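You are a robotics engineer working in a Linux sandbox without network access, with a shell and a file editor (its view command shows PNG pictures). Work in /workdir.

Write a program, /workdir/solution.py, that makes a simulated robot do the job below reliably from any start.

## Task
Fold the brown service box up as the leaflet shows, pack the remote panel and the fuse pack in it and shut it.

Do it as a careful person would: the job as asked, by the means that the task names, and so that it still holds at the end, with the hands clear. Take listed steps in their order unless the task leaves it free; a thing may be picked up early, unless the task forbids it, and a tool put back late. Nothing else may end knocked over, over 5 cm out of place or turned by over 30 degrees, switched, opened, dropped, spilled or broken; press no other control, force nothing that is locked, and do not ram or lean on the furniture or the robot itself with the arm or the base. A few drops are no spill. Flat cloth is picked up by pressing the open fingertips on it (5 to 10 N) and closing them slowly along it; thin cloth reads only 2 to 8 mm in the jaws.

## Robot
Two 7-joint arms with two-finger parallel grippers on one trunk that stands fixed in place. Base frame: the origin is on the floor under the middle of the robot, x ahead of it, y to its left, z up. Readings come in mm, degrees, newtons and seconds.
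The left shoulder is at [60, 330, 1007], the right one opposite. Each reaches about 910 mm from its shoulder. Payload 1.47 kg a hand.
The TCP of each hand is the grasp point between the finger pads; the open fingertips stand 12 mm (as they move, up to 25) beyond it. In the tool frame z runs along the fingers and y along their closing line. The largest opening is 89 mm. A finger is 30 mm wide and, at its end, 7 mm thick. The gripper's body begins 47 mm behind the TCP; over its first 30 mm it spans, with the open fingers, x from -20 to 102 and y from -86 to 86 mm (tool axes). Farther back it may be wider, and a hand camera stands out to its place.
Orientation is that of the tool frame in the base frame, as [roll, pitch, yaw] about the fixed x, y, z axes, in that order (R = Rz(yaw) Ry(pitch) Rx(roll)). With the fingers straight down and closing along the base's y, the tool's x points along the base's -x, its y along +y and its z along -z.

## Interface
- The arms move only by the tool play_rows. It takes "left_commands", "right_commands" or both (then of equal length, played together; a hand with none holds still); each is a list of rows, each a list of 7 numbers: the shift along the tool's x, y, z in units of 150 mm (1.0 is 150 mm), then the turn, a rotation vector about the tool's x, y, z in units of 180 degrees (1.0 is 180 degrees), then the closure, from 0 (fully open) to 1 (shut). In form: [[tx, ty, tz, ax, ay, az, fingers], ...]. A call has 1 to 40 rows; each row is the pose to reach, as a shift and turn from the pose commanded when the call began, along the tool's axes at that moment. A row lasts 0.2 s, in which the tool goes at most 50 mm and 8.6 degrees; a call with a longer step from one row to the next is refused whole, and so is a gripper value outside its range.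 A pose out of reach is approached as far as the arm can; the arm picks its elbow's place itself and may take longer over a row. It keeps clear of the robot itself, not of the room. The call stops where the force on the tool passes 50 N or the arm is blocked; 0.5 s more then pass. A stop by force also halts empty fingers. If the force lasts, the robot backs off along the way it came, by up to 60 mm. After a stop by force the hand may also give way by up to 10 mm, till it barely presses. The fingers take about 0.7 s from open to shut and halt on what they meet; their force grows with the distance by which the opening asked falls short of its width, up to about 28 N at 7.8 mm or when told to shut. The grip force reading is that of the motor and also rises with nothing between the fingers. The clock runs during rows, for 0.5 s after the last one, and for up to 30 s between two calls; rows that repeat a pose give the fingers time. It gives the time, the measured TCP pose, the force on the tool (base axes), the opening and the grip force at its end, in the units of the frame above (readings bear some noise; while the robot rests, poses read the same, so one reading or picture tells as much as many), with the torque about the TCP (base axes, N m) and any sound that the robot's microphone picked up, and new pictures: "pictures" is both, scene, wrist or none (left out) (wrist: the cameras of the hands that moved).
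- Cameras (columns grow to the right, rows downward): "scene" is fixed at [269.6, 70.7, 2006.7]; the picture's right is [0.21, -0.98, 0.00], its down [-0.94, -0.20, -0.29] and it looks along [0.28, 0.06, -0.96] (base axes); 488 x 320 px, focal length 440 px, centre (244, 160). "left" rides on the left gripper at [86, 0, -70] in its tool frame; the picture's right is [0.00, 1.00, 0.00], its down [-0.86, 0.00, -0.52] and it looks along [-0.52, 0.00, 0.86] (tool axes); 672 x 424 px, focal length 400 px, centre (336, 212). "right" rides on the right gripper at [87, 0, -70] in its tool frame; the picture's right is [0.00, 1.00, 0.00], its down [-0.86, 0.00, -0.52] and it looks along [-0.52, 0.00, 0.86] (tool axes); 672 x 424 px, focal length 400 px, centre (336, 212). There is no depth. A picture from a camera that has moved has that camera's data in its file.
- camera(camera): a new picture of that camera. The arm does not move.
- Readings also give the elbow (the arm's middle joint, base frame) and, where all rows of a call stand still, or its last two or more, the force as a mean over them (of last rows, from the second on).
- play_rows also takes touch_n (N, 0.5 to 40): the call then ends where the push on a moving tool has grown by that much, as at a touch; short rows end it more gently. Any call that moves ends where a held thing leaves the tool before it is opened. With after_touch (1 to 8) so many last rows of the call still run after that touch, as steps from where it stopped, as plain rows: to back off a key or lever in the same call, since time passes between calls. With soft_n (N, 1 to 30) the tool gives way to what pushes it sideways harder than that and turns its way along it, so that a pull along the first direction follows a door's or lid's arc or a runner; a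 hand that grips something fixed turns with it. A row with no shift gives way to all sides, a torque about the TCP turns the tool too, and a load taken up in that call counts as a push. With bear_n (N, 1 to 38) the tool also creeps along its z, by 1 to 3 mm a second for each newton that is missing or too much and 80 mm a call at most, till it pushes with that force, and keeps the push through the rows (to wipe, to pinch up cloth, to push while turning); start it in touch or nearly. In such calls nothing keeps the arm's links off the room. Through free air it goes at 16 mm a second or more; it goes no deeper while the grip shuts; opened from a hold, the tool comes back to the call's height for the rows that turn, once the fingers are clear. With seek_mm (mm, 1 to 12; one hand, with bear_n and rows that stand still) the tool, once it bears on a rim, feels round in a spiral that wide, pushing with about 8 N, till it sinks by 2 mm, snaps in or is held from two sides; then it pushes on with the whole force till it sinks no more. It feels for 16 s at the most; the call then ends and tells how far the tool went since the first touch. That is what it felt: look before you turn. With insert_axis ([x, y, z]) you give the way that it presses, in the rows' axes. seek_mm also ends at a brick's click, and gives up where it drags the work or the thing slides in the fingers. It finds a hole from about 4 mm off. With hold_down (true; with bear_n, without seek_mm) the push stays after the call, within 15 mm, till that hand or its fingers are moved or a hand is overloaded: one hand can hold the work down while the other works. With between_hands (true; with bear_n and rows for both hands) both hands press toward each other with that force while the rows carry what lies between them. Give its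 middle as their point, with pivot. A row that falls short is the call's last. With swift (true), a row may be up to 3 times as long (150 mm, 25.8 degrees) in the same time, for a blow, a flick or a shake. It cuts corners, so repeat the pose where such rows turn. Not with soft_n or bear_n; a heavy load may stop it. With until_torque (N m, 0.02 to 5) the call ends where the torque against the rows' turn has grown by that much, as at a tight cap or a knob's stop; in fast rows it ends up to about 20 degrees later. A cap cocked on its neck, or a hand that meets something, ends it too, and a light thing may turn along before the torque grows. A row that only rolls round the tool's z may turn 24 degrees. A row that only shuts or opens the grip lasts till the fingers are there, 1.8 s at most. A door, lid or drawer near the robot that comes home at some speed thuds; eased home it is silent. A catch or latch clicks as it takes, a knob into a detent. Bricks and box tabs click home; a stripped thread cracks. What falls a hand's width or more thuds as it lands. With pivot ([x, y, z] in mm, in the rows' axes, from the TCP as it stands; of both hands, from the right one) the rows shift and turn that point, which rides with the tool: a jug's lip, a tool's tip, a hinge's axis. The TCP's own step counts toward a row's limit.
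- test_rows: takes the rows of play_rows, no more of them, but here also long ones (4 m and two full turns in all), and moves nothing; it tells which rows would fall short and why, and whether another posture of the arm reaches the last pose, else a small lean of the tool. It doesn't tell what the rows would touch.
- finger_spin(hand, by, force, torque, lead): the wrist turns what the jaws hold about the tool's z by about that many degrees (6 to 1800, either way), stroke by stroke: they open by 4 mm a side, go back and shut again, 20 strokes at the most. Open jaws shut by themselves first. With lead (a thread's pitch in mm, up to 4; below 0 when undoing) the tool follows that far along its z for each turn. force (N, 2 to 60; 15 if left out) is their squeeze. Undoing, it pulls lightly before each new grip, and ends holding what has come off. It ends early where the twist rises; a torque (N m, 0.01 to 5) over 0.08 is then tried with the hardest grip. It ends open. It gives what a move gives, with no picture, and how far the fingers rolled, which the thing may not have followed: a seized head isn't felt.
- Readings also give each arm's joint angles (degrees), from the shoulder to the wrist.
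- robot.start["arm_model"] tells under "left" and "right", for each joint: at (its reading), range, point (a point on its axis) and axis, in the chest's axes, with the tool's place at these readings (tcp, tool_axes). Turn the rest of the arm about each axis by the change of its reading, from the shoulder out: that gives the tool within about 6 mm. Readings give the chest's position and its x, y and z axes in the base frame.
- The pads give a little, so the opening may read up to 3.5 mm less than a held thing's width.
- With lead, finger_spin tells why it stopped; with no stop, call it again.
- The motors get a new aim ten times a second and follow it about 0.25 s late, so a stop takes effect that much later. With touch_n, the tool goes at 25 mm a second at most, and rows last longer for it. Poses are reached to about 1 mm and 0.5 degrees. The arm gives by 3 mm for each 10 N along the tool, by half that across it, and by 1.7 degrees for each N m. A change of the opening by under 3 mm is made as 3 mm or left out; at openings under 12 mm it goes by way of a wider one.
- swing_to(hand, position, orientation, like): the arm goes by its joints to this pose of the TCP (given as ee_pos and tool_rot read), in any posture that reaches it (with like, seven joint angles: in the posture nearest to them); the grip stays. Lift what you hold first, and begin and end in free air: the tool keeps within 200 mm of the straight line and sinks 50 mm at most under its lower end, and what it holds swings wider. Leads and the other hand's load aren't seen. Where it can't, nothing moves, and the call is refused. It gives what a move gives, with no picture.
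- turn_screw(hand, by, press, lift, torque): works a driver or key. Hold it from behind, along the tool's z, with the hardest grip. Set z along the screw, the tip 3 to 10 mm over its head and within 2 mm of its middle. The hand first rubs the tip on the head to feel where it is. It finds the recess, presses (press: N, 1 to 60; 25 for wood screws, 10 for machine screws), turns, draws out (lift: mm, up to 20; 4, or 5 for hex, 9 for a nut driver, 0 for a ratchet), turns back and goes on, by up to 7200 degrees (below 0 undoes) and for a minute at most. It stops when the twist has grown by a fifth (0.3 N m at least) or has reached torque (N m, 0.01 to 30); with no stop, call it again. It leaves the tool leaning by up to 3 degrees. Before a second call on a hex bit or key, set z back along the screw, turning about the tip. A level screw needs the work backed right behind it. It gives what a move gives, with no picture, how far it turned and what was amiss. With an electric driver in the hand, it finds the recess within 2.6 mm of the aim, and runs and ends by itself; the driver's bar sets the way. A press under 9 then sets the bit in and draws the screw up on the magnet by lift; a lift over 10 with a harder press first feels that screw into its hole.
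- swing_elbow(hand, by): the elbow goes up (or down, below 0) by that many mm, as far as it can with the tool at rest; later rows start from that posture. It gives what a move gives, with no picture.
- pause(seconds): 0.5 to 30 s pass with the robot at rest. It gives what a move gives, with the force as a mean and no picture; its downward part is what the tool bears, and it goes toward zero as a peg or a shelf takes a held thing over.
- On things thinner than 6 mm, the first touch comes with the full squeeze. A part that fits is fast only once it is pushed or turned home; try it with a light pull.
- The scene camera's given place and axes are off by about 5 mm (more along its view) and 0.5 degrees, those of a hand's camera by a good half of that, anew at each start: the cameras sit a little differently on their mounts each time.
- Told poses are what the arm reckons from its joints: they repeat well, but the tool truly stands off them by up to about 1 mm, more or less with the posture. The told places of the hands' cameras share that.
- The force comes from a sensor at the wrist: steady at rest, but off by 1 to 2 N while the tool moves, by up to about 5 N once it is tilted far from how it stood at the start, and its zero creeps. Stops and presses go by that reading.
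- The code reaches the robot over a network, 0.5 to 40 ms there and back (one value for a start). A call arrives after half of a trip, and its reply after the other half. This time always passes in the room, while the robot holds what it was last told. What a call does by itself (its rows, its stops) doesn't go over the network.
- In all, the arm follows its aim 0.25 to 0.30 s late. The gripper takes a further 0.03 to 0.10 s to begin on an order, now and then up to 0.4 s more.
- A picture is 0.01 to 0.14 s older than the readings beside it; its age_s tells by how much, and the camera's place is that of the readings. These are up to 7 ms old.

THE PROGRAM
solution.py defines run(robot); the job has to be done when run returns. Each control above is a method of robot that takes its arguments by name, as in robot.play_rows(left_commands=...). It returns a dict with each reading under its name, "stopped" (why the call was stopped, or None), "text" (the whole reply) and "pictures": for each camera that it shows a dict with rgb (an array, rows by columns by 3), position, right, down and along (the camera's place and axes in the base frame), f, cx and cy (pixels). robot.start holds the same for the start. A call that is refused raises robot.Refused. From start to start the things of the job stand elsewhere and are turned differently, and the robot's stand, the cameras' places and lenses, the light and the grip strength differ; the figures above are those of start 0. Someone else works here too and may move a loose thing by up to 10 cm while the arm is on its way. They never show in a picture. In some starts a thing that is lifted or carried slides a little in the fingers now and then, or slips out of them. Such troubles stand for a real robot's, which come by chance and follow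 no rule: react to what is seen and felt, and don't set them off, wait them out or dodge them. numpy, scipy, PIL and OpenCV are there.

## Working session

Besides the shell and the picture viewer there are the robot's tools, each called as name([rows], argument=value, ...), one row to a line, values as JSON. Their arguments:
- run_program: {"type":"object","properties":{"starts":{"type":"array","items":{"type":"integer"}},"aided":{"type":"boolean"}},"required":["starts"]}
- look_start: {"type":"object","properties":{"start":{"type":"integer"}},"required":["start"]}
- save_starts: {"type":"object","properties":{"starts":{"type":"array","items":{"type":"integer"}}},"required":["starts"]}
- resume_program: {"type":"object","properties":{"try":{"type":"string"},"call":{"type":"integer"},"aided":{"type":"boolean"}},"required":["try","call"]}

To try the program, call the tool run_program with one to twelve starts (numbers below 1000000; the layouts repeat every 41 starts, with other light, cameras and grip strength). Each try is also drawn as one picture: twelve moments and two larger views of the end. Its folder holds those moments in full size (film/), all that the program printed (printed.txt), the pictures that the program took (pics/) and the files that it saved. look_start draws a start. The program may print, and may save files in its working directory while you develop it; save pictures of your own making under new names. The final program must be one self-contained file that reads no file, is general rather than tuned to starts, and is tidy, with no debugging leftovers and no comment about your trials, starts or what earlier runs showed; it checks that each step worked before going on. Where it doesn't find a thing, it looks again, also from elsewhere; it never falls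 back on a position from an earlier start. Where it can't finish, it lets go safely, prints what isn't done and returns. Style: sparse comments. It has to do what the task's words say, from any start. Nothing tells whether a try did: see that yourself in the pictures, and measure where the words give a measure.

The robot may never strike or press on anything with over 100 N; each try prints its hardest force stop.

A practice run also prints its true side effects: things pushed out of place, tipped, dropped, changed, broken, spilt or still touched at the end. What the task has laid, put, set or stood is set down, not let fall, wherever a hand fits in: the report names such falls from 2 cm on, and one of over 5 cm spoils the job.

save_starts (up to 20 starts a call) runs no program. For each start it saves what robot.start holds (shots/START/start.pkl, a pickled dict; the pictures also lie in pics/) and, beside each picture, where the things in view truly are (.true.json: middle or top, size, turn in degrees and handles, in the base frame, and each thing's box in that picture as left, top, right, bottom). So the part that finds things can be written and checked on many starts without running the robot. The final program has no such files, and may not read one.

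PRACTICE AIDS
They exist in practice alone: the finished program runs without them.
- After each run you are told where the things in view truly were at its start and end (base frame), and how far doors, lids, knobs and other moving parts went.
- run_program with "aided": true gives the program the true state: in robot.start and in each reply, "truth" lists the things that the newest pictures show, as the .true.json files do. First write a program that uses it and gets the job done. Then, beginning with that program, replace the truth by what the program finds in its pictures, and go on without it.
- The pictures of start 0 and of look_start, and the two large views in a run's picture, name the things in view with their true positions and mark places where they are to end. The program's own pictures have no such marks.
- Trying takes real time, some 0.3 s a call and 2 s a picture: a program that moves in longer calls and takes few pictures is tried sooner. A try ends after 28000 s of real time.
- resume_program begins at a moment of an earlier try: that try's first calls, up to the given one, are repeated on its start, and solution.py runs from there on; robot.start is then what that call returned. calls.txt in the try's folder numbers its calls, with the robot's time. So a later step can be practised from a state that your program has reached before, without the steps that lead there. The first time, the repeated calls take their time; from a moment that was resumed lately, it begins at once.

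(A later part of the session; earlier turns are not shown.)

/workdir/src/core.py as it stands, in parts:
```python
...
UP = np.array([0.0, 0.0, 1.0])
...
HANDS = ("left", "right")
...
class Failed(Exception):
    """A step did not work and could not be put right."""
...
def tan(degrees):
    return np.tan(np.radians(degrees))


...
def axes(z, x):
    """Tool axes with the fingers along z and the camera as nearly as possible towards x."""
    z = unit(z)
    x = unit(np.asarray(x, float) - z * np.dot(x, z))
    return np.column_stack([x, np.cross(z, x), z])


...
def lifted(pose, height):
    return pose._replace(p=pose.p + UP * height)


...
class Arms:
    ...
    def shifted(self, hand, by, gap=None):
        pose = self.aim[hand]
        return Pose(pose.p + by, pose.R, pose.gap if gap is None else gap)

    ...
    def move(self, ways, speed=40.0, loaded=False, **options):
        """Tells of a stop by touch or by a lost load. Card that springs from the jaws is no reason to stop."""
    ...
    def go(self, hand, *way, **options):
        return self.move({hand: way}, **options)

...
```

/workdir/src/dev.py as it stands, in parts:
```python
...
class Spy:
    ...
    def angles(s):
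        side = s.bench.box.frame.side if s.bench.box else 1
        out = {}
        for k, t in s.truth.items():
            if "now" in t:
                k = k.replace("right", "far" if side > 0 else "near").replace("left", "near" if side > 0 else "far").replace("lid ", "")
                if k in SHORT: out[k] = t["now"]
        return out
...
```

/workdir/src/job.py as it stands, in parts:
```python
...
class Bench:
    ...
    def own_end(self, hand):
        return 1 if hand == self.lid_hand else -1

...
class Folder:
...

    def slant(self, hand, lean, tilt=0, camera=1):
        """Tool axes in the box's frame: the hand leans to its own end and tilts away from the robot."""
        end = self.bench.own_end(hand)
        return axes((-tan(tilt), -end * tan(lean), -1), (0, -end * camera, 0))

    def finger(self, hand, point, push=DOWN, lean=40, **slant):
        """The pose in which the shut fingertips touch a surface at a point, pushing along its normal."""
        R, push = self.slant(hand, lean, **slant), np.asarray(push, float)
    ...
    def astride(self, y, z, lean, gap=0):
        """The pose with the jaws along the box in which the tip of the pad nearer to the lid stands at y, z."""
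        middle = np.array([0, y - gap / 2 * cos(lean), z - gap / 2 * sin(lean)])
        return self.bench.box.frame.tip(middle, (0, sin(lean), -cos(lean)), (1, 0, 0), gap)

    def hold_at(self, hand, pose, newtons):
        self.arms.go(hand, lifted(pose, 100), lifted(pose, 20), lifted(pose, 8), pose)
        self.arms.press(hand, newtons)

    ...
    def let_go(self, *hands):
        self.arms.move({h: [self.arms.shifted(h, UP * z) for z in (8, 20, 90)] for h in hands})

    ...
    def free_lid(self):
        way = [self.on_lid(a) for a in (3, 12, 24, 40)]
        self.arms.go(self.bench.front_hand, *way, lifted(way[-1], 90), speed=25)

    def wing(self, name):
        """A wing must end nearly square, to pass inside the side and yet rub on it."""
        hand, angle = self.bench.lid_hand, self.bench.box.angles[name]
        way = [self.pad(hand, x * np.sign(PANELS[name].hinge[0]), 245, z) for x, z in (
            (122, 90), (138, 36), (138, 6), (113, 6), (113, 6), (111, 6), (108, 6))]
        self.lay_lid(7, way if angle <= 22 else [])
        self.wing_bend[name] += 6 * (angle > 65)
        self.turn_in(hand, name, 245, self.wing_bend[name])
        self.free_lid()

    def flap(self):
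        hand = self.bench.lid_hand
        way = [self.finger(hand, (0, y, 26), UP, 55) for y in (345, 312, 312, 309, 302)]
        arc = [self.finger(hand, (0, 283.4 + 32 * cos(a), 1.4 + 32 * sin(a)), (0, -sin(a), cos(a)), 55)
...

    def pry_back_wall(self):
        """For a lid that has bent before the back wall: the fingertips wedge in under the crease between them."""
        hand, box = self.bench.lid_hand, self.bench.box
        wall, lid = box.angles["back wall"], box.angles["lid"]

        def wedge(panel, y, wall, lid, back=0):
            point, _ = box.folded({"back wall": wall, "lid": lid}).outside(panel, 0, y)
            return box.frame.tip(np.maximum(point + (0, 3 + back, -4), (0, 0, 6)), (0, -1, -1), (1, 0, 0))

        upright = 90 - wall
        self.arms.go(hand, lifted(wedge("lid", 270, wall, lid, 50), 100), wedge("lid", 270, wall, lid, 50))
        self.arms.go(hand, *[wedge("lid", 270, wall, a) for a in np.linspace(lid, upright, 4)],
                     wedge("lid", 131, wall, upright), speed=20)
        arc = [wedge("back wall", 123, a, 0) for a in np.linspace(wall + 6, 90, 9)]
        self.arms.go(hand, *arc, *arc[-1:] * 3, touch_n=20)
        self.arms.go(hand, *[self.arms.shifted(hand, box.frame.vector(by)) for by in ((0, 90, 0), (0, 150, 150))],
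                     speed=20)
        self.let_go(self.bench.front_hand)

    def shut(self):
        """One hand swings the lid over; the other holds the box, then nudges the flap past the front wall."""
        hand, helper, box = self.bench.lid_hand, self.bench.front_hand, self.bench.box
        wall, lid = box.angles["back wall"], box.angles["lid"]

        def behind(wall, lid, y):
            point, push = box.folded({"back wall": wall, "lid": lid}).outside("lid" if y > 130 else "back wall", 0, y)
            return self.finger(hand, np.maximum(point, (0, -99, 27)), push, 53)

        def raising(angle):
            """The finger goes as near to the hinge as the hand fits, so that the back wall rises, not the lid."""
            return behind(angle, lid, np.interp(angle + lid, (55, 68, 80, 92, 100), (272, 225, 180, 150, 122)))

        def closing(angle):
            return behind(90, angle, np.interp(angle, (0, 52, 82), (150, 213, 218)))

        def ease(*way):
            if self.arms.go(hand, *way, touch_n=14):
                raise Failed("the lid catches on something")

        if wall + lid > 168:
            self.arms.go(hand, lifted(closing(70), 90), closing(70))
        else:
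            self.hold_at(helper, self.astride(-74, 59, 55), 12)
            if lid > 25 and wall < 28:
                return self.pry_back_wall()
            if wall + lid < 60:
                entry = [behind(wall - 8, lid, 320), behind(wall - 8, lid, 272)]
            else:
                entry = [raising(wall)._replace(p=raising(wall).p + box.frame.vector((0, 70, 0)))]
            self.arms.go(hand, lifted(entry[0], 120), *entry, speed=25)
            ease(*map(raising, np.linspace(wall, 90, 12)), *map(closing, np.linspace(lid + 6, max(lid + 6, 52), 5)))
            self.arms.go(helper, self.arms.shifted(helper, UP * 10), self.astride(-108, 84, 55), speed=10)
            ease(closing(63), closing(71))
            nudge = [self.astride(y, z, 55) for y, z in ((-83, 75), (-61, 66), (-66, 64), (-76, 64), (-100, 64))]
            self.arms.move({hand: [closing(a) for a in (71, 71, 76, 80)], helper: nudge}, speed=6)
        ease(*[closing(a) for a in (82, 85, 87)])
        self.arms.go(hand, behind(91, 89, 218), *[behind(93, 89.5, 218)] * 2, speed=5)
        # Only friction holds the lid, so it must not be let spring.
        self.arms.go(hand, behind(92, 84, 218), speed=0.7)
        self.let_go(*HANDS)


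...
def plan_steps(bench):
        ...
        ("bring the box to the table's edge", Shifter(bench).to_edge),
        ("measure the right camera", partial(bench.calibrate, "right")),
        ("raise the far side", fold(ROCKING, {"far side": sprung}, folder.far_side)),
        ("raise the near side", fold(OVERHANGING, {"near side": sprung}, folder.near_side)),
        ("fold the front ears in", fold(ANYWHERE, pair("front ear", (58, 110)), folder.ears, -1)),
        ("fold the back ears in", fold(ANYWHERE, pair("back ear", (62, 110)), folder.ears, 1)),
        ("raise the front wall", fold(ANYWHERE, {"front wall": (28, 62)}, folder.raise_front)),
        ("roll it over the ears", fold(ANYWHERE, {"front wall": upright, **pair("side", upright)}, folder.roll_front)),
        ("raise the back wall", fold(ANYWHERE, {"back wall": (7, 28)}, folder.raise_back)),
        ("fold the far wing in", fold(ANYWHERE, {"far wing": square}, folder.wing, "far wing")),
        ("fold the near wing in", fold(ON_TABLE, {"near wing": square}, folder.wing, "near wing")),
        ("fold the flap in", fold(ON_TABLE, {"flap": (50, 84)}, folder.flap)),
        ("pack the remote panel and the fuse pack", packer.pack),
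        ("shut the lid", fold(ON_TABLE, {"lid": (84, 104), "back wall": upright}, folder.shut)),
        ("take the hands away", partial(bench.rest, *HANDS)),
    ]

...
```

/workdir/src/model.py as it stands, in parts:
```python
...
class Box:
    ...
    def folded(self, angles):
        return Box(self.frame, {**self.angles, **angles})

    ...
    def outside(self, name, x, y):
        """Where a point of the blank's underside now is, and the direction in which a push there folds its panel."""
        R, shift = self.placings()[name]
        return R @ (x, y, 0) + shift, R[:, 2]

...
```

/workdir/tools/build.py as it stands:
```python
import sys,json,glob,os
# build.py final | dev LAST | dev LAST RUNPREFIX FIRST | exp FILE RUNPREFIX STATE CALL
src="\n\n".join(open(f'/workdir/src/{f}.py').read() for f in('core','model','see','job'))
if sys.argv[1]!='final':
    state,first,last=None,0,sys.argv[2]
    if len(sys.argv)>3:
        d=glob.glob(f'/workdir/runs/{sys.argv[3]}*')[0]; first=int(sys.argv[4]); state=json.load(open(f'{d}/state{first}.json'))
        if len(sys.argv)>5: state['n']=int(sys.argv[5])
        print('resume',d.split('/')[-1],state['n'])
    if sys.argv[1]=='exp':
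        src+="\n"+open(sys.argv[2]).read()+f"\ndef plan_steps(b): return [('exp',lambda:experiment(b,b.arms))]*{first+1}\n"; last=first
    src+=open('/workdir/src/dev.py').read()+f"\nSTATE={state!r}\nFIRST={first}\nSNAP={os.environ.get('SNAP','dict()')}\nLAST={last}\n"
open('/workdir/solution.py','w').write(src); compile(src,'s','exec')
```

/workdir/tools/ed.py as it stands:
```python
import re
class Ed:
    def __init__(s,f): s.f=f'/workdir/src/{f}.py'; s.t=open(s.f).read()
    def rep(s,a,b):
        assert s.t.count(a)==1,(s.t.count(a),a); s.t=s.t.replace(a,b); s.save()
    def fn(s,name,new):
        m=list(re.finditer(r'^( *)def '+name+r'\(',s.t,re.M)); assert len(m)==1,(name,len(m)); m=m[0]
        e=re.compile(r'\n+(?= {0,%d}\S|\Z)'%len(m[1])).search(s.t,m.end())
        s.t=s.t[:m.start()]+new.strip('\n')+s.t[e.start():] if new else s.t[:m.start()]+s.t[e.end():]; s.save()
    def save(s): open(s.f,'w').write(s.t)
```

```bash
cd /workdir/tools && python3 - <<'E'
from ed import Ed
j=Ed('job')
j.fn('pry_back_wall','')
j.t=j.t.replace("self.free_lid()\n\n\n\n    def shut","self.free_lid()\n\n    def shut"); j.save()
j.fn('slant','''
    def slant(self, hand, lean, tilt=0, camera=1):
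        """Tool axes in the box's frame: the hand leans to its own end and tilts away from the robot.
        Its camera is above it (1), below it (-1) or on its far side (0)."""
        end = self.bench.own_end(hand)
        return axes((-tan(tilt), -end * tan(lean), -1), (1 - abs(camera), -end * camera, 0))
''')
j.fn('shut','''
    def shut(self):
        """One hand swings the lid over; the other holds the box, then nudges the flap past the front wall."""
        hand, helper, box = self.bench.lid_hand, self.bench.front_hand, self.bench.box
        wall, lid = box.angles["back wall"], box.angles["lid"]
        creased = lid > 25

        def behind(wall, lid, y, away=0):
            point, push = box.folded({"back wall": wall, "lid": lid}).outside("lid" if y > 130 else "back wall", 0, y)
            point = np.maximum(point + (0, away, 0), (0, -99, 11 if creased else 27))
            if creased:
                return self.finger(hand, point, push, np.interp(wall + lid, (140, 170), (45, 20)), camera=0)
            return self.finger(hand, point, push, 53)

        def raising(angle, away=0):
            """The finger goes as near to the hinge as the hand fits, so that the back wall rises, not the lid."""
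            return behind(angle, lid, np.interp(angle + lid, (55, 68, 80, 92), (272, 225, 180, 150)), away)

        def closing(angle):
            return behind(90, angle, np.interp(angle, (0, 52, 82), (150, 213, 218)))

        def ease(*way):
            if self.arms.go(hand, *way, touch_n=18):
                raise Failed("the lid catches on something")

        if wall + lid > 168:
            self.arms.go(hand, lifted(closing(70), 90), closing(70))
        else:
            if creased:
                # Such a lid would only bend further, so the fingertips wedge in under the back wall itself.
                upright = max(90 - wall, lid)
                entry = [behind(wall, lid, 270, 50), *[behind(wall, a, 270) for a in np.linspace(lid, upright, 4)],
                         behind(wall, upright, 131)]
                rise = [*[behind(a, 0, 123) for a in np.linspace(wall + 6, 92, 9)], behind(90, lid, 140)]
            else:
                entry = [behind(wall - 8, lid, 320), raising(wall - 8)] if wall + lid < 60 else [raising(wall, 70)]
                rise = [raising(a) for a in np.linspace(wall, 90, 12)]
            self.hold_at(helper, self.astride(-74, 59, 55), 12)
            self.arms.go(hand, lifted(entry[0], 120), *entry, speed=22)
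            ease(*rise, *map(closing, np.linspace(lid + 5, max(lid + 5, 52), 5)))
            self.arms.go(helper, self.arms.shifted(helper, UP * 10), self.astride(-108, 84, 55), speed=10)
            ease(closing(63), closing(71))
            nudge = [self.astride(y, z, 55) for y, z in ((-83, 75), (-61, 66), (-66, 64), (-76, 64), (-100, 64))]
            self.arms.move({hand: [closing(a) for a in (71, 71, 76, 80)], helper: nudge}, speed=6)
        ease(*[closing(a) for a in (82, 85, 87)])
        self.arms.go(hand, behind(91, 89, 218), *[behind(93, 89.5, 218)] * 2, speed=5)
        # Only friction holds the lid, so it must not be let spring.
        self.arms.go(hand, behind(92, 84, 218), speed=0.7)
        self.let_go(*HANDS)
''')
j.rep('{"back wall": (7, 28)}','{"back wall": (7, 28), "lid": (-9, 9)}')
E
cd ..; python3 tools/dry.py | cut -c1-400 | awk '{print $1,$(NF-1)}'; python3 tools/build.py dev 16 054_start54 16
```

```text
490 16:498/51/9
325 16:551/51/9
resume 054_start54 277
```

resume_program(try="054_start54", call=277, aided=true)

```text
start 54: the program ran to its end; ended at 730 s after 35 calls; force stops 1, the hardest at 50 N; side effects: none; picture: runs/056_start54/film.png
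truly, at the start (base frame, mm): brown service box middle [578.0, 218.0, 741.0], turned 157.0 degrees; remote panel middle [819.0, -68.0, 751.0], turned -108.0 degrees; brown service box inside top [578.0, 216.0, 743.0], turned 157.0 degrees; fuse pack middle [643.0, -58.0, 752.0], turned -35.0 degrees; brown service box lid flap middle [460.0, -62.0, 741.0], turned to 0.0 degrees (shut 90.0, open 0.0); brown service box lid middle [497.0, 27.0, 741.0], turned to -0.0 degrees (shut 90.0, open 0.0); brown service box right side middle [480.0, 260.0, 741.0], turned to 0.0 degrees (shut 90.0, open 0.0); brown service box left lid wing middle [584.0, -13.0, 741.0], turned to 0.0 degrees (shut 90.0, open 0.0); brown service box right front ear middle [523.0, 358.0, 741.0], turned to -0.0 degrees (shut 90.0, open 0.0); brown service box right lid wing middle [408.0, 62.0, 741.0], turned to 0.0 degrees (shut 90.0, open 0.0); brown service box right back ear middle [439.0, 162.0, 741.0], turned to 0.0 degrees (shut 90.0, open 0.0); brown service box front wall middle [620.0, 316.0, 741.0], turned to -0.0 degrees (shut 90.0, open 0.0); brown service box wall top middle [631.0, 342.0, 741.0], turned to -0.0 degrees (shut 90.0, open 0.0); brown service box inner wall middle [641.0, 367.0, 741.0], turned to 0.0 degrees (shut 90.0, open 0.0); brown service box back wall middle [537.0, 120.0, 741.0], turned to -0.0 degrees (shut 90.0, open 0.0); brown service box left back ear middle [634.0, 79.0, 741.0], turned to 0.0 degrees (shut 90.0, open 0.0)
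truly, at the end (base frame, mm): brown service box middle [531.0, 77.0, 741.0], turned -173.0 degrees; remote panel middle [563.0, 83.0, 754.0], turned 7.0 degrees; brown service box inside top [531.0, 75.0, 743.0], turned -173.0 degrees; fuse pack middle [494.0, 73.0, 755.0], turned 7.0 degrees; brown service box lid flap middle [557.0, -142.0, 884.0], turned to 62.6 degrees (shut 90.0, open 0.0); brown service box right lid wing middle [473.0, -99.0, 821.0], turned to 84.9 degrees (shut 90.0, open 0.0); brown service box lid middle [552.0, -101.0, 807.0], turned to 42.4 degrees (shut 90.0, open 0.0); brown service box wall top middle [521.0, 154.0, 791.0], turned to 80.8 degrees (shut 90.0, open 0.0); brown service box left lid wing middle [629.0, -80.0, 821.0], turned to 86.0 degrees (shut 90.0, open 0.0); brown service box front wall middle [521.0, 158.0, 766.0], turned to 89.5 degrees (shut 90.0, open 0.0); brown service box inner wall middle [522.0, 151.0, 767.0], turned to 98.3 degrees (shut 90.0, open 0.0); brown service box right back ear middle [486.0, -11.0, 766.0], turned to 83.8 degrees (shut 90.0, open 0.0); brown service box right side middle [450.0, 67.0, 766.0], turned to 89.1 degrees (shut 90.0, open 0.0); brown service box back wall middle [544.0, -29.0, 745.0], turned to 7.7 degrees (shut 90.0, open 0.0); brown service box left back ear middle [595.0, 2.0, 767.0], turned to 82.5 degrees (shut 90.0, open 0.0); brown service box left side middle [612.0, 86.0, 766.0], turned to 88.7 degrees (shut 90.0, open 0.0)
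truly, parts that move: brown service box lid flap turns from 90 (shut) to 0 (open) degrees: 0 at the start, 0 to 63.3 on the way, 62.6 at the end; brown service box lid turns from 90 (shut) to 0 (open) degrees: -0 at the start, -0 to 86.4 on the way, 42.4 at the end; brown service box right side turns from 90 (shut) to 0 (open) degrees: 0 at the start, 0 to 89.2 on the way, 89.1 at the end; brown service box left lid wing turns from 90 (shut) to 0 (open) degrees: 0 at the start, 0 to 86 on the way, 86 at the end; brown service box right front ear turns from 90 (shut) to 0 (open) degrees: -0 at the start, -0 to 89.6 on the way, 89.6 at the end; brown service box right lid wing turns from 90 (shut) to 0 (open) degrees: 0 at the start, 0 to 85 on the way, 84.9 at the end; brown service box right back ear turns from 90 (shut) to 0 (open) degrees: 0 at the start, 0 to 84.8 on the way, 83.8 at the end; brown service box front wall turns from 90 (shut) to 0 (open) degrees: -0 at the start, -0 to 89.5 on the way, 89.5 at the end
FAILED shut the lid the lid catches on something
```

```bash
cd /workdir && tools/lg 056 | head -50 | cut -c1-130
```

```text
== 16 shut the lid (call 277)
278 hold_at l(-0 -75 59) g0 flap=63 wt=81 Fw=86 Nw=85 lid=14 fw=90 iw=98 Ffe=90 Nfe=90 Fbe=81 Nbe=82 bw=4 Ns=89 Fs=89 
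280 shut r(-0 275 14) g0 
281 ease r(3 112 86) g0 F(-2 -3 1) lid=86 Fbe=82 Nbe=85 bw=21 TOUCH@12
282 withdraw l(-3 -117 188) g0 
283 withdraw r(3 152 227) g0 lid=42 
  LOOK 285 True q=0.99 at 531.0 74.7 6.8 err 0.0 0.7 -0.2  bw=6/7 lid=43/42 flap=64/63 Fw=83/86 Nw=82/85
289 shut r(0 136 3) g0 F(-2 -3 3) lid=69 bw=11 
290 ease r(-0 136 3) g0 F(-2 -3 1) TOUCH@2
291 withdraw l(-2 -116 188) g0 lid=67 
292 withdraw r(1 172 148) g0 lid=62 bw=14 
  LOOK 294 True q=0.99 at 530.9 74.5 6.9 err -0.1 0.5 -0.1  bw=6/8 lid=44/42 flap=64/63 Fw=83/86 Nw=82/85
298 shut r(-0 136 3) g0 lid=63 bw=14 stopped in row 37 (right hand): the force on the tool passed its limit at 50 N (the readings 
299 withdraw l(-1 -117 193) g0 
300 withdraw r(-0 171 148) g0 lid=61 
  LOOK 302 True q=0.99 at 530.7 76.9 6.7 err -0.3 -0.1 -0.3  bw=7/8 lid=43/42 flap=64/63 Fw=83/86 Nw=82/85
306 shut r(-0 137 3) g0 F(-3 -4 5) lid=69 bw=11 
307 ease r(0 136 3) g0 F(-2 -3 2) TOUCH@2
308 withdraw l(-2 -115 187) g0 lid=67 bw=13 
309 withdraw r(1 171 149) g0 lid=62 
  LOOK 311 True q=0.99 at 530.5 76.6 6.7 err -0.5 -0.4 -0.3  bw=6/8 lid=44/42 flap=64/63 Fw=83/86 Nw=82/85
Traceback (most recent call last):
  File "solution.py", line 1564, in run
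    step()
    ~~~~^^
  File "solution.py", line 1060, in fold
    raise Failed(trouble or ", ".join(wrong))
<run_path>.Failed: the lid catches on something
```

```bash
cd /workdir && wc -l src/*.py && cat src/job.py
```

```text
  303 src/core.py
   95 src/dev.py
  788 src/job.py
   75 src/model.py
  304 src/see.py
 1565 total
# Where the middle of the base may lie: between two depths behind the table's edge, and if possible beyond an x.
Zone = namedtuple("Zone", "shallowest deepest nearest")
ROCKING, OVERHANGING = Zone(42, 50, 385), Zone(40, 100, 452)
ANYWHERE, ON_TABLE = Zone(40, 126, 452), Zone(105, 165, 485)

Shove = namedtuple("Shove", "spot push fingers frames")


class Bench:
    """What is known of the table, the box and the items, and the looks that keep it current."""

    def __init__(self, robot):
        self.arms = Arms(robot)
        self.mounts = {hand: np.zeros(6) for hand in HANDS}
        self.edge = None
        self.box = None
        self.items = {}
        self.zone = ROCKING

    @property
    def lid_hand(self):
        return "left" if self.box.frame.side > 0 else "right"

    @property
    def front_hand(self):
        return "right" if self.box.frame.side > 0 else "left"

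    def own_end(self, hand):
        return 1 if hand == self.lid_hand else -1

    def workplace(self, frame):
        """The nearest place along the table's edge where both hands reach all of the box, clear of the shoulders."""
        edge, (depth, along, _) = self.edge.origin[0], self.edge.local(frame.origin)
        depth = np.clip(depth, self.zone.nearest - edge, 525 - edge)
        depth = np.clip(depth, self.zone.shallowest, self.zone.deepest)
        limits = [np.interp(edge, (390, 430, 490), ys) for ys in ((40, -60, -110), (70, 20, -60))]
        along = np.clip(along * frame.side, *limits) * frame.side
        return Frame(self.edge.point((depth, along, 0)), self.edge.yaw, frame.side)

    def at_workplace(self, frame, slack=1.0):
        goal = self.workplace(frame)
        errors = *goal.local(frame.origin)[:2], wrap(frame.yaw - goal.yaw)
        return bool((np.abs(errors) < slack * np.array([11, 28, 5])).all())

    def views(self, poses):
        self.arms.move({hand: [pose, pose] for hand, pose in poses.items()})
        for hand in poses:
            self.arms.straighten(hand)
        hands = {hand: self.arms.measured(hand) for hand in HANDS}
        return [View(hand, self.arms.picture(hand), hands, self.mounts[hand]) for hand in poses]

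    def overhead(self, x, y, height=520.0, spin=0.0):
        return looking(np.array([x, y, TABLE + height]), (x, y, TABLE), spin)

    def rest(self, *hands):
        self.arms.move({hand: [self.overhead(520, 520 if hand == "left" else -520, 460)] for hand in hands})

    def survey(self):
        self.arms.move({hand: [self.arms.shifted(hand, UP * 60)] for hand in HANDS})
        for hand, y in zip(HANDS, (330, -230)):
            self.arms.swing(hand, self.overhead(520, y))
        views = []
        for x in (520, 450, 620):
            views += self.views({"left": self.overhead(x, 330), "right": self.overhead(x, -230)})
            self.edge = find_edge(views)
            if self.edge:
                break
        else:
            raise Failed("the table's edge was not found")
        self.box = search_box(views, Box(Frame((550, 250), 0)), range(0, 360, 5))
        frame = self.box.frame
        if abs(wrap(frame.yaw - self.edge.yaw)) > 90:
            self.box = Box(Frame(frame.origin, wrap(frame.yaw + 180), -1))

    def locate(self, views, creases=()):
        """Updates the box from new views, searching the table if it has been moved. Tells whether it was found."""
        box, share = fit_box(views, self.box, creases)
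        if share < 0.75:
            moved = search_box(views, self.box, self.box.frame.yaw + np.arange(-45, 46, 5))
            moved = search_box(views, moved, moved.frame.yaw + np.arange(-6, 7, 3))
            box, share = max((box, share), fit_box(views, moved, creases), key=lambda fit: fit[1])
        if share > 0.55:
            self.box = box
        return share > 0.55

    def look_down(self):
        for shift, height in ((0, 520), (120, 580), (-120, 580)):
            x, y, _ = self.box.frame.point(BALANCE)
            views = self.views({"left": self.overhead(max(x + 10, 460), y + shift, height)})
            if self.locate(views):
                self.edge = find_edge(views) or self.edge
                return views
        raise Failed("the box was not found")

    def look(self, *unsure):
        """Looks at the box from both ends. The angles of the creases named are searched for afresh."""
        frame, poses = self.box.frame, {}
        end = 230 if self.box.angles["flap"] else 300
        shut = self.box.angles["lid"] > 60
        aside = 150 * np.sign(510 - frame.origin[0]) if shut else max(470 - frame.origin[0], 0)
        locked = [name for name in TRAY if self.box.angles["inner wall"] > 90 and name not in unsure]
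        self.box = self.box.folded(dict.fromkeys(locked, 88.5))
        for shift in (0, 50, -50):
            for hand, y, aim in ((self.front_hand, -170, -10), (self.lid_hand, end, 40 if shut else 130)):
                spin = heading(frame.vector((0, aim - y, 0)))
                poses[hand] = looking(frame.point((aside + shift, y, 380)), frame.point((0, aim, 0)), spin)
            views = self.views(poses)
            creases = [name for name, angle in self.box.angles.items()
                       if (angle or name in unsure) and name not in ("wall top", "inner wall", *locked)]
            if unsure:
                self.locate(views)
            for name in unsure * 2:
                self.box = search_angle(views, self.box, name)
            if self.locate(views, creases):
                return views
        raise Failed("the box was not found in the shape expected")

    def calibrate(self, hand):
        """Sees the flat blank with the wrist at three turns, which tells how the camera sits on its mount."""
        side = 1 if hand == "left" else -1
        for _ in range(3):
            x, y, _ = self.box.frame.point(BALANCE)
            place = np.array([np.clip(x + 30, 420, 520), y + 70 * side, TABLE + 400])
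            views = [self.views({hand: looking(place, (x, y, TABLE), spin * side)})[0] for spin in (60, -10, -90)]
            self.locate(views[-1:])
            box, share = fit_box(views, self.box, calibrate=True)
            if share > 0.8:
                self.box = box
                return self.rest(hand)
            self.mounts[hand][:] = 0
        raise Failed(f"the {hand} camera's pictures do not agree")


class Shifter:
    """Pushes the flat blank by its edges until it overhangs the table, so that fingers can get under it."""

    EDGES = (((77, -166, 0), (-1, 0.06, 0)), ((129, -98, 0), (-1, 0, 0)), ((131, -20, 0), (-1, 0, 0)),
             ((118, 225, 0), (-1, 0, 0)), ((66, 304, 0), (-0.96, -0.29, 0)))

    def __init__(self, bench):
        self.bench, self.arms = bench, bench.arms
        self.barred = []

    def errors(self, frame):
        goal = self.bench.workplace(frame)
        depth, along, _ = goal.local(frame.point(BALANCE)) - BALANCE
        return depth, along, wrap(goal.yaw - frame.yaw)

    def options(self, frame):
        goal, shares = self.bench.workplace(frame), np.linspace(0, 1, 5)
        depth, along, twist = self.errors(frame)

        def straight(shift, angle):
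            return [frame.moved(t * shift, min(2 * t, 1) * angle, BALANCE) for t in shares]

        def across(shift, angle, fingers):
            edge = -np.sign(shift @ frame.M[:, 0])
            return Shove((edge * 130, 57, 0), (-edge, -0.02, 0), fingers, straight(shift, angle))

        def lengthwise(shift, angle):
            end = -np.sign(shift @ frame.M[:, 1])
            return Shove((0, 323.5 if end > 0 else -186.5, 0), (0, -end, 0), 2, straight(shift, angle))

        if abs(twist) < min(8, abs(depth) / 4):
            yield across(goal.vector((-depth if depth < 70 else 30 - depth, 0, 0)), twist, 2)
        if 3 < depth < 60:
            yield across(frame.vector((-depth, 0, 0)), np.clip(twist, -depth / 20, depth / 20), 1)
        if abs(twist) < min(8, abs(along) / 12):
            yield lengthwise(goal.vector((0, -along, 0)), twist)
        for s in (1, -1):
            yield from (across(frame.vector((35 * s, 0, 0)), 0, fingers) for fingers in (1, 2))
            yield from (lengthwise(frame.vector((0, length * s, 0)), 0) for length in (60, 130, 220))
            for spot, push in np.array(self.EDGES) * (s, 1, 1):
                lever = np.cross(spot - BALANCE, push)[2]
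                centre = BALANCE + np.cross(UP, push) * GYRATION ** 2 / lever
                sense = np.sign(lever) * frame.side
                for angle in {10, 24, float(np.clip(twist * sense, 4, 32))}:
                    yield Shove(spot, push, 1, [frame.moved(0, t * angle * sense, centre) for t in shares])

    @staticmethod
    def hand(shove):
        x, y, _ = shove.frames[0].point(shove.spot)
        return "right" if y < 0 and x > 500 else "left"

    def pose(self, shove, frame, back=0):
        """The pushing faces stand upright, or they would ride up on the card."""
        spot, push, first = np.array(shove.spot), unit(shove.push), shove.frames[0]
        outward = first.M.T @ self.arms.outward(self.hand(shove), first.point(spot))
        if shove.fingers == 2:
            gap, lean, camera = 76, 3, push if push @ outward > 0.5 else -push
            middle = spot - 14.7 * push + 0.6 * UP
        else:
            gap, lean, camera = JAW, -5, max(np.cross(push, UP), np.cross(push, DOWN), key=outward.dot)
            middle = spot + 44.3 * push + 4.4 * UP
        return frame.tip(middle - push * back, DOWN - push * tan(lean), camera, gap)

    def is_safe(self, shove, room):
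        first, last = self.pose(shove, shove.frames[0], 9), self.pose(shove, shove.frames[-1])
        parts = np.vstack([block((-12, 9), (-68, 0, 68), (0,)), (62, 0, 0)])
        corners = np.pad(np.vstack([panel.outline for panel in PANELS.values()]), ((0, 0), (0, 1)))
        gaps = [room(frame.point(corners)).min() for frame in shove.frames]
        depths = [self.bench.edge.local(frame.point(BALANCE))[0] for frame in shove.frames]
        return (all(self.arms.reaches(self.hand(shove), pose) for pose in (first, last))
                and all(np.linalg.norm(shove.frames[0].point(shove.spot) - spot) > 25 for spot in self.barred)
                and all(room(pose.p + parts @ pose.R.T).min() > 12 for pose in (first, last))
                and min(gaps) > min(gaps[0] - 3, 12) and depths[-1] > min(depths[0], (60, 40)[shove.fingers - 1]))

    def plan(self, room):
        """The first push of a short way to the goal, found by a best-first search."""
        order, seen = count(), set()
        queue = [(0, next(order), 0, ())]
        while queue and len(seen) < 400:
            _, _, cost, shoves = heappop(queue)
            frame = shoves[-1].frames[-1] if shoves else self.bench.box.frame
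            cell = (*np.round(frame.origin / 12), round(frame.yaw / 3), self.bench.at_workplace(frame, 0.7))
            if cell in seen or shoves and not self.is_safe(shoves[-1], room):
                continue
            if cell[-1]:
                return shoves[0]
            seen.add(cell)
            for shove in self.options(frame):
                total = cost + (1.4, 1.0)[shove.fingers - 1]
                left = np.sqrt(np.abs(self.errors(shove.frames[-1])) / (20, 100, 15)).sum()
                heappush(queue, (total + left, next(order), total, (*shoves, shove)))
        raise Failed("there is no way to push the flat box to the table's edge")

    def shove(self, shove):
        first, way = self.pose(shove, shove.frames[0], 9), [self.pose(shove, frame) for frame in shove.frames]
        hand = self.hand(shove)
        if hand == "right":
            self.bench.rest("left")
        aloft = level(heading(self.arms.chain[hand].shoulder + (400, 0, 0) - first.p)) * 50 + UP * 220
        self.arms.go(hand, first._replace(p=first.p + aloft), lifted(first, 32))
        touched = self.arms.go(hand, lifted(first, 5), lifted(first, 2), first, lifted(first, -2), touch_n=4)
        height = (self.arms.measured(hand).p - first.p)[2]
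        if height < 1.8:
            rubbing = height - 1 if touched else -1.5
            self.arms.go(hand, *[lifted(pose, rubbing) for pose in (first, *way)], speed=12)
            self.bench.box = Box(shove.frames[-1])
        back = -shove.frames[-1].vector(shove.push) * 5
        self.arms.go(hand, *[self.arms.shifted(hand, back + by) for by in (UP * 3, UP * 30, aloft)])
        if hand == "right":
            self.bench.rest(hand)

    def to_edge(self):
        for _ in range(24):
            views = self.bench.look_down()
            if self.bench.at_workplace(self.bench.box.frame):
                return self.bench.rest("left")
            room = clearance(views, self.bench.edge, self.bench.box, ignore=24, assume_unseen=True)
            shove = self.plan(room)
            try:
                self.shove(shove)
            except Failed:
                self.barred.append(shove.frames[0].point(shove.spot))
                self.arms.withdraw()
                self.bench.rest(*HANDS)
        raise Failed("the flat box could not be brought to the table's edge")


class Folder:
    """Folds the creases. Card springs back by about half, so each is bent well past its right angle."""

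    FINGERTIP = np.vstack([block((-14, 14), (-7, 7), (-0.5,)), block((-7, 7), (-14, 14), (-9.5,))])

    def __init__(self, bench):
        self.bench, self.arms = bench, bench.arms
        self.wing_bend = {"far wing": 167, "near wing": 165}

    def slant(self, hand, lean, tilt=0, camera=1):
        """Tool axes in the box's frame: the hand leans to its own end and tilts away from the robot.
        Its camera is above it (1), below it (-1) or on its far side (0)."""
        end = self.bench.own_end(hand)
        return axes((-tan(tilt), -end * tan(lean), -1), (1 - abs(camera), -end * camera, 0))

    def finger(self, hand, point, push=DOWN, lean=40, **slant):
        """The pose in which the shut fingertips touch a surface at a point, pushing along its normal."""
        R, push = self.slant(hand, lean, **slant), np.asarray(push, float)
        corners = self.FINGERTIP @ R.T
        weights = np.exp(corners @ push / 2)
        touch = weights @ corners / weights.sum()
        touch += push * ((corners - touch) @ push).max()
        return self.bench.box.frame.tip(point - touch, R[:, 2], R[:, 0])

    def pad(self, hand, x, y, z):
        """The pose with the tip of the outer pad at a point, slanted so as to lift a lengthwise edge."""
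        R, gap = self.slant(hand, 45, 28 * np.sign(x)), 50
        middle = np.array([x, y, z + 8]) - R[:, 1] * np.sign(R[0, 1] * x) * gap / 2
        return self.bench.box.frame.tip(middle, R[:, 2], R[:, 0], gap)

    def astride(self, y, z, lean, gap=0):
        """The pose with the jaws along the box in which the tip of the pad nearer to the lid stands at y, z."""
        middle = np.array([0, y - gap / 2 * cos(lean), z - gap / 2 * sin(lean)])
< truncated lines 301-511 >
...4))
            self.hold(holder, 0, 114, 14, lean=60)
            arc = [self.finger(hand, (0, 81.5 - 150 * cos(a), 150 * sin(a)), (0, sin(a), cos(a)), 52)
                   for a in np.linspace(18, 88, 8)]
            self.arms.go(hand, *arc, arc[-1], speed=20)
            self.arms.go(hand, *arc[:0:-1], *[self.finger(hand, (0, -90, z), UP, 52) for z in (80, 205)], speed=25)
            self.arms.go(holder, *[self.finger(holder, (0, y, z), lean=60) for y, z in (
                (114, 10), (150, 90), (230, 200))], speed=20)
        self.lay_open()

    def lay_open(self):
        """Lays the lid out again, so that the table can back the next folds."""
        hand, holder = self.bench.lid_hand, self.bench.front_hand
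        self.arms.go(holder, *[self.finger(holder, (-5, y, z), lean=lean)
                               for y, z, lean in ((35, 190, 5), (35, 50, 5), (20, 10, 10), (0, 4, 30))], speed=20)
        self.arms.press(holder, 16)
        down = [self.finger(hand, (0, 81.5 + 115 * cos(a), CARD + 115 * sin(a)), lean=8) for a in np.linspace(64, 5, 6)]
        self.arms.go(hand, lifted(down[0], 80), *down, *down[::-1][:4], lifted(down[2], 90), speed=25)
        self.let_go(holder)

    def on_lid(self, angle):
        return self.finger(self.bench.front_hand, (5, 81.5 + 95 * cos(angle), CARD + 1 + 95 * sin(angle)), lean=25)

    def lay_lid(self, hover, way):
        """Keeps the lid just off the table while the other hand gets under its edge, then presses it flat."""
        hand, holder = self.bench.lid_hand, self.bench.front_hand
        self.arms.go(holder, lifted(self.on_lid(40), 100), *[self.on_lid(a) for a in (40, 25, 16, hover)])
        ways = {holder: [self.on_lid(a) for a in (1, -3, -7)]}
        if way:
            self.arms.go(hand, *way[:-4])
            self.arms.go(hand, way[-4], speed=10)
            ways[hand] = way[-3:]
        self.arms.move(ways, speed=4)
        self.arms.press(holder, 20)

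    def free_lid(self):
        way = [self.on_lid(a) for a in (3, 12, 24, 40)]
        self.arms.go(self.bench.front_hand, *way, lifted(way[-1], 90), speed=25)

    def wing(self, name):
        """A wing must end nearly square, to pass inside the side and yet rub on it."""
        hand, angle = self.bench.lid_hand, self.bench.box.angles[name]
        way = [self.pad(hand, x * np.sign(PANELS[name].hinge[0]), 245, z) for x, z in (
            (122, 90), (138, 36), (138, 6), (113, 6), (113, 6), (111, 6), (108, 6))]
        self.lay_lid(7, way if angle <= 22 else [])
        self.wing_bend[name] += 6 * (angle > 65)
        self.turn_in(hand, name, 245, self.wing_bend[name])
        self.free_lid()

    def flap(self):
        hand = self.bench.lid_hand
        way = [self.finger(hand, (0, y, 26), UP, 55) for y in (345, 312, 312, 309, 302)]
        arc = [self.finger(hand, (0, 283.4 + 32 * cos(a), 1.4 + 32 * sin(a)), (0, -sin(a), cos(a)), 55)
               for a in np.linspace(55, 124, 7)]
        self.lay_lid(10, [lifted(way[0], 84), *way])
        self.arms.go(hand, *arc, arc[-1], speed=10)
        self.arms.go(hand, *arc[:1:-1], lifted(arc[1], 80), speed=15)
        self.free_lid()

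    def shut(self):
        """One hand swings the lid over; the other holds the box, then nudges the flap past the front wall."""
        hand, helper, box = self.bench.lid_hand, self.bench.front_hand, self.bench.box
        wall, lid = box.angles["back wall"], box.angles["lid"]
        creased = lid > 25

        def behind(wall, lid, y, away=0):
            point, push = box.folded({"back wall": wall, "lid": lid}).outside("lid" if y > 130 else "back wall", 0, y)
            point = np.maximum(point + (0, away, 0), (0, -99, 11 if creased else 27))
            if creased:
                return self.finger(hand, point, push, np.interp(wall + lid, (140, 170), (45, 20)), camera=0)
            return self.finger(hand, point, push, 53)

        def raising(angle, away=0):
            """The finger goes as near to the hinge as the hand fits, so that the back wall rises, not the lid."""
            return behind(angle, lid, np.interp(angle + lid, (55, 68, 80, 92), (272, 225, 180, 150)), away)

        def closing(angle):
            return behind(90, angle, np.interp(angle, (0, 52, 82), (150, 213, 218)))

        def ease(*way):
            if self.arms.go(hand, *way, touch_n=18):
                raise Failed("the lid catches on something")

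        if wall + lid > 168:
            self.arms.go(hand, lifted(closing(70), 90), closing(70))
        else:
            if creased:
                # Such a lid would only bend further, so the fingertips wedge in under the back wall itself.
                upright = max(90 - wall, lid)
                entry = [behind(wall, lid, 270, 50), *[behind(wall, a, 270) for a in np.linspace(lid, upright, 4)],
                         behind(wall, upright, 131)]
                rise = [*[behind(a, 0, 123) for a in np.linspace(wall + 6, 92, 9)], behind(90, lid, 140)]
            else:
                entry = [behind(wall - 8, lid, 320), raising(wall - 8)] if wall + lid < 60 else [raising(wall, 70)]
                rise = [raising(a) for a in np.linspace(wall, 90, 12)]
            self.hold_at(helper, self.astride(-74, 59, 55), 12)
            self.arms.go(hand, lifted(entry[0], 120), *entry, speed=22)
            ease(*rise, *map(closing, np.linspace(lid + 5, max(lid + 5, 52), 5)))
            self.arms.go(helper, self.arms.shifted(helper, UP * 10), self.astride(-108, 84, 55), speed=10)
            ease(closing(63), closing(71))
            nudge = [self.astride(y, z, 55) for y, z in ((-83, 75), (-61, 66), (-66, 64), (-76, 64), (-100, 64))]
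            self.arms.move({hand: [closing(a) for a in (71, 71, 76, 80)], helper: nudge}, speed=6)
        ease(*[closing(a) for a in (82, 85, 87)])
        self.arms.go(hand, behind(91, 89, 218), *[behind(93, 89.5, 218)] * 2, speed=5)
        # Only friction holds the lid, so it must not be let spring.
        self.arms.go(hand, behind(92, 84, 218), speed=0.7)
        self.let_go(*HANDS)


class Packer:
    """Carries the items with the right hand, low over the table."""

    SLOTS = dict(zip(ITEMS, (33, -35)))
    LEAN = 15

    def __init__(self, bench):
        self.bench, self.arms = bench, bench.arms

    def scan(self, *items):
        """Looks over the table to the right of the box until it has seen the items."""
        bench, views = self.bench, []
        for depth, along in ((200, -230), (200, -480), (300, -60), (80, -60), (330, -350), (150, 80)):
            x, y, _ = bench.edge.point((depth, along, 0))
            views += bench.views({"right": bench.overhead(np.clip(x, 440, 740), y)})
            places = {item: find_item(views, item, bench.edge) for item in items}
            if all(places.values()) and len(views) > 1:
                bench.items.update(places)
                return views
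        raise Failed("not found on the table: " + ", ".join(item.name for item in items if not places[item]))

    def grasp(self, item):
        """The least slanted grip across the item that the arm reaches."""
        frame = self.bench.items[item]
        outward = self.arms.outward("right", frame.origin)
        for skew, lean in product((0, 15, -15, 30, -30), (self.LEAN, 28, 40)):
            ahead = level(frame.yaw + skew)
            ahead *= np.sign(ahead @ outward)
            gap = JAW if skew else item.size[1] + 22
            pose = Frame(frame.origin, 0).tip(UP * (5.5 + 12 * sin(lean)), DOWN + ahead * tan(lean), ahead, gap)
            if self.arms.reaches("right", pose):
                return pose
        raise Failed(f"the {item.name} is out of reach")

    def holds(self, item):
        return abs(self.arms.width("right") - item.size[1] - 2) < 6.5

    def pick(self, item):
        for _ in range(6):
            before, grip = self.bench.items[item], self.grasp(item)
            hover = Pose(grip.p - level(heading(grip.R[:, 0])) * 50 + UP * 120, grip.R, JAW)
            now = find_item(self.bench.views({"right": hover}), item, self.bench.edge)
            if not now:
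                self.scan(item)
                continue
            self.bench.items[item] = now
            if np.linalg.norm(now.origin - before.origin) > 25:
                continue
            grip = self.grasp(item)
            self.arms.go("right", lifted(grip, 70), lifted(grip, 26))
            if not self.arms.go("right", grip, touch_n=5):
                shut = grip._replace(gap=item.size[1] - 8)
                self.arms.go("right", *[shut] * 4, lifted(shut, 12), speed=10, loaded=True)
                if self.holds(item):
                    return shut
            self.arms.go("right", *[self.arms.shifted("right", 0, grip.gap)] * 3, lifted(grip, 90))
        raise Failed(f"the {item.name} could not be picked up")

    def carry(self, item, grip, point, spin):
        """Sets the held item down on a point with the camera at a heading, rising only to pass over the box."""
        R = turn(UP * np.radians(spin - heading(grip.R[:, 0])))
        down = Pose(point + R @ (grip.p - self.bench.items[item].origin), R @ grip.R, grip.gap)
        card = self.bench.box.rim()

        def clear(pose):
            near = np.linalg.norm((card - pose.p)[:, :2], axis=1) < 90
            return lifted(pose, (card[near, 2] - TABLE + 14).max(initial=32))

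        way = [clear(between(grip, down, t)) for t in np.linspace(0, 1, 16)]
        self.arms.go("right", *way, lifted(down, 30), speed=25, loaded=True)
        if self.holds(item):
            self.arms.go("right", lifted(down, 4), lifted(down, 1), lifted(down, -4), touch_n=4)
        ajar = self.arms.shifted("right", UP, max(self.arms.width("right"), item.size[1]) + 9)
        self.arms.go("right", *[ajar] * 4, lifted(ajar, 10), lifted(ajar, 30), lifted(ajar, 130))

    def limit(self):
        """How far to the right the hands go while they fold."""
        ends = self.bench.workplace(self.bench.box.frame).point([(0, -187, 0), (0, 324, 0)])
        return min(self.bench.edge.local(ends)[:, 1]) - 130

    def put_aside(self, item, views):
        bench, limit = self.bench, self.limit()
        room = clearance(views, bench.edge, bench.box, ignore=16)
        spots = [bench.edge.point((depth, along, 0)) for depth in range(90, 260, 20)
                 for along in np.arange(limit - 20, limit - 300, -20)]
        spots = [p for p in spots if room(p)[0] > 85 and np.linalg.norm(p - self.arms.chain["right"].shoulder) < 720]
        if not spots:
            raise Failed(f"there is no room to put the {item.name} aside")
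        spot = min(spots, key=lambda p: np.linalg.norm(p - bench.items[item].origin))
        self.carry(item, self.pick(item), spot, heading(self.arms.outward("right", spot)))

    def make_room(self):
        bench = self.bench
        bench.rest("left")
        for _ in range(8):
            views = self.scan(*ITEMS)
            along = {item: bench.edge.local(frame.origin)[1] for item, frame in bench.items.items()}
            item = min((item for item in ITEMS if along[item] > self.limit()), key=along.get, default=None)
            if not item:
                return bench.rest("right")
            self.put_aside(item, views)
        raise Failed("the items could not be put aside")

    def is_packed(self, item, place):
        """Whether the item lies in its half of the box, clear of where the wings and the flap go."""
        length, width, _ = item.size
        corners = place.point(block((-length / 2, length / 2), (-width / 2, width / 2), (0,)))
        x, y, _ = self.bench.box.frame.local(corners).T
        return np.abs(x).max() < 70 and np.abs(y).max() < 64 and (x * np.sign(self.SLOTS[item])).min() > 0

    def pack(self):
        bench = self.bench
        for _ in range(10):
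            views = bench.look()
            places = {item: find_item(views, item, bench.edge) for item in ITEMS}
            item = next((i for i in ITEMS if not (places[i] and self.is_packed(i, places[i]))), None)
            if not item:
                return
            Folder(bench).square_up()
            bench.rest("left")
            views = self.scan(item)
            if -self.grasp(item).R[2, 2] < cos(self.LEAN + 5):
                self.put_aside(item, views)
                continue
            grip = self.pick(item)
            if np.linalg.norm(grip.p - bench.box.frame.origin) > 250:
                bench.look_down()
                bench.rest("left")
            frame = bench.box.frame
            self.carry(item, grip, frame.point((self.SLOTS[item], 0, CARD)), frame.yaw + 90)
        raise Failed("the items do not both lie in the box")


def plan_steps(bench):
    folder, packer = Folder(bench), Packer(bench)

    def fold(zone, wanted, action, *arguments):
        return partial(folder.fold, zone, partial(action, *arguments), wanted)

    def pair(name, span):
        return {"far " + name: span, "near " + name: span}

    sprung, upright, square = (52, 82), (80, 100), (78.5, 95)
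    return [
        ("find the box", bench.survey),
        ("make room", packer.make_room),
        ("measure the left camera", partial(bench.calibrate, "left")),
        ("bring the box to the table's edge", Shifter(bench).to_edge),
        ("measure the right camera", partial(bench.calibrate, "right")),
        ("raise the far side", fold(ROCKING, {"far side": sprung}, folder.far_side)),
        ("raise the near side", fold(OVERHANGING, {"near side": sprung}, folder.near_side)),
        ("fold the front ears in", fold(ANYWHERE, pair("front ear", (58, 110)), folder.ears, -1)),
        ("fold the back ears in", fold(ANYWHERE, pair("back ear", (62, 110)), folder.ears, 1)),
        ("raise the front wall", fold(ANYWHERE, {"front wall": (28, 62)}, folder.raise_front)),
        ("roll it over the ears", fold(ANYWHERE, {"front wall": upright, **pair("side", upright)}, folder.roll_front)),
        ("raise the back wall", fold(ANYWHERE, {"back wall": (7, 28), "lid": (-9, 9)}, folder.raise_back)),
        ("fold the far wing in", fold(ANYWHERE, {"far wing": square}, folder.wing, "far wing")),
        ("fold the near wing in", fold(ON_TABLE, {"near wing": square}, folder.wing, "near wing")),
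        ("fold the flap in", fold(ON_TABLE, {"flap": (50, 84)}, folder.flap)),
        ("pack the remote panel and the fuse pack", packer.pack),
        ("shut the lid", fold(ON_TABLE, {"lid": (84, 104), "back wall": upright}, folder.shut)),
        ("take the hands away", partial(bench.rest, *HANDS)),
    ]


def run(robot):
    bench = Bench(robot)
    steps = plan_steps(bench)
    for done, (_, step) in enumerate(steps):
        try:
            step()
        except (Failed, robot.Refused) as failure:
            bench.arms.give_up()
            print(f"Stopped: {failure}. Not done: " + "; ".join(name for name, _ in steps[done:]) + ".")
            return
    print("The box is folded, packed and shut.")
```

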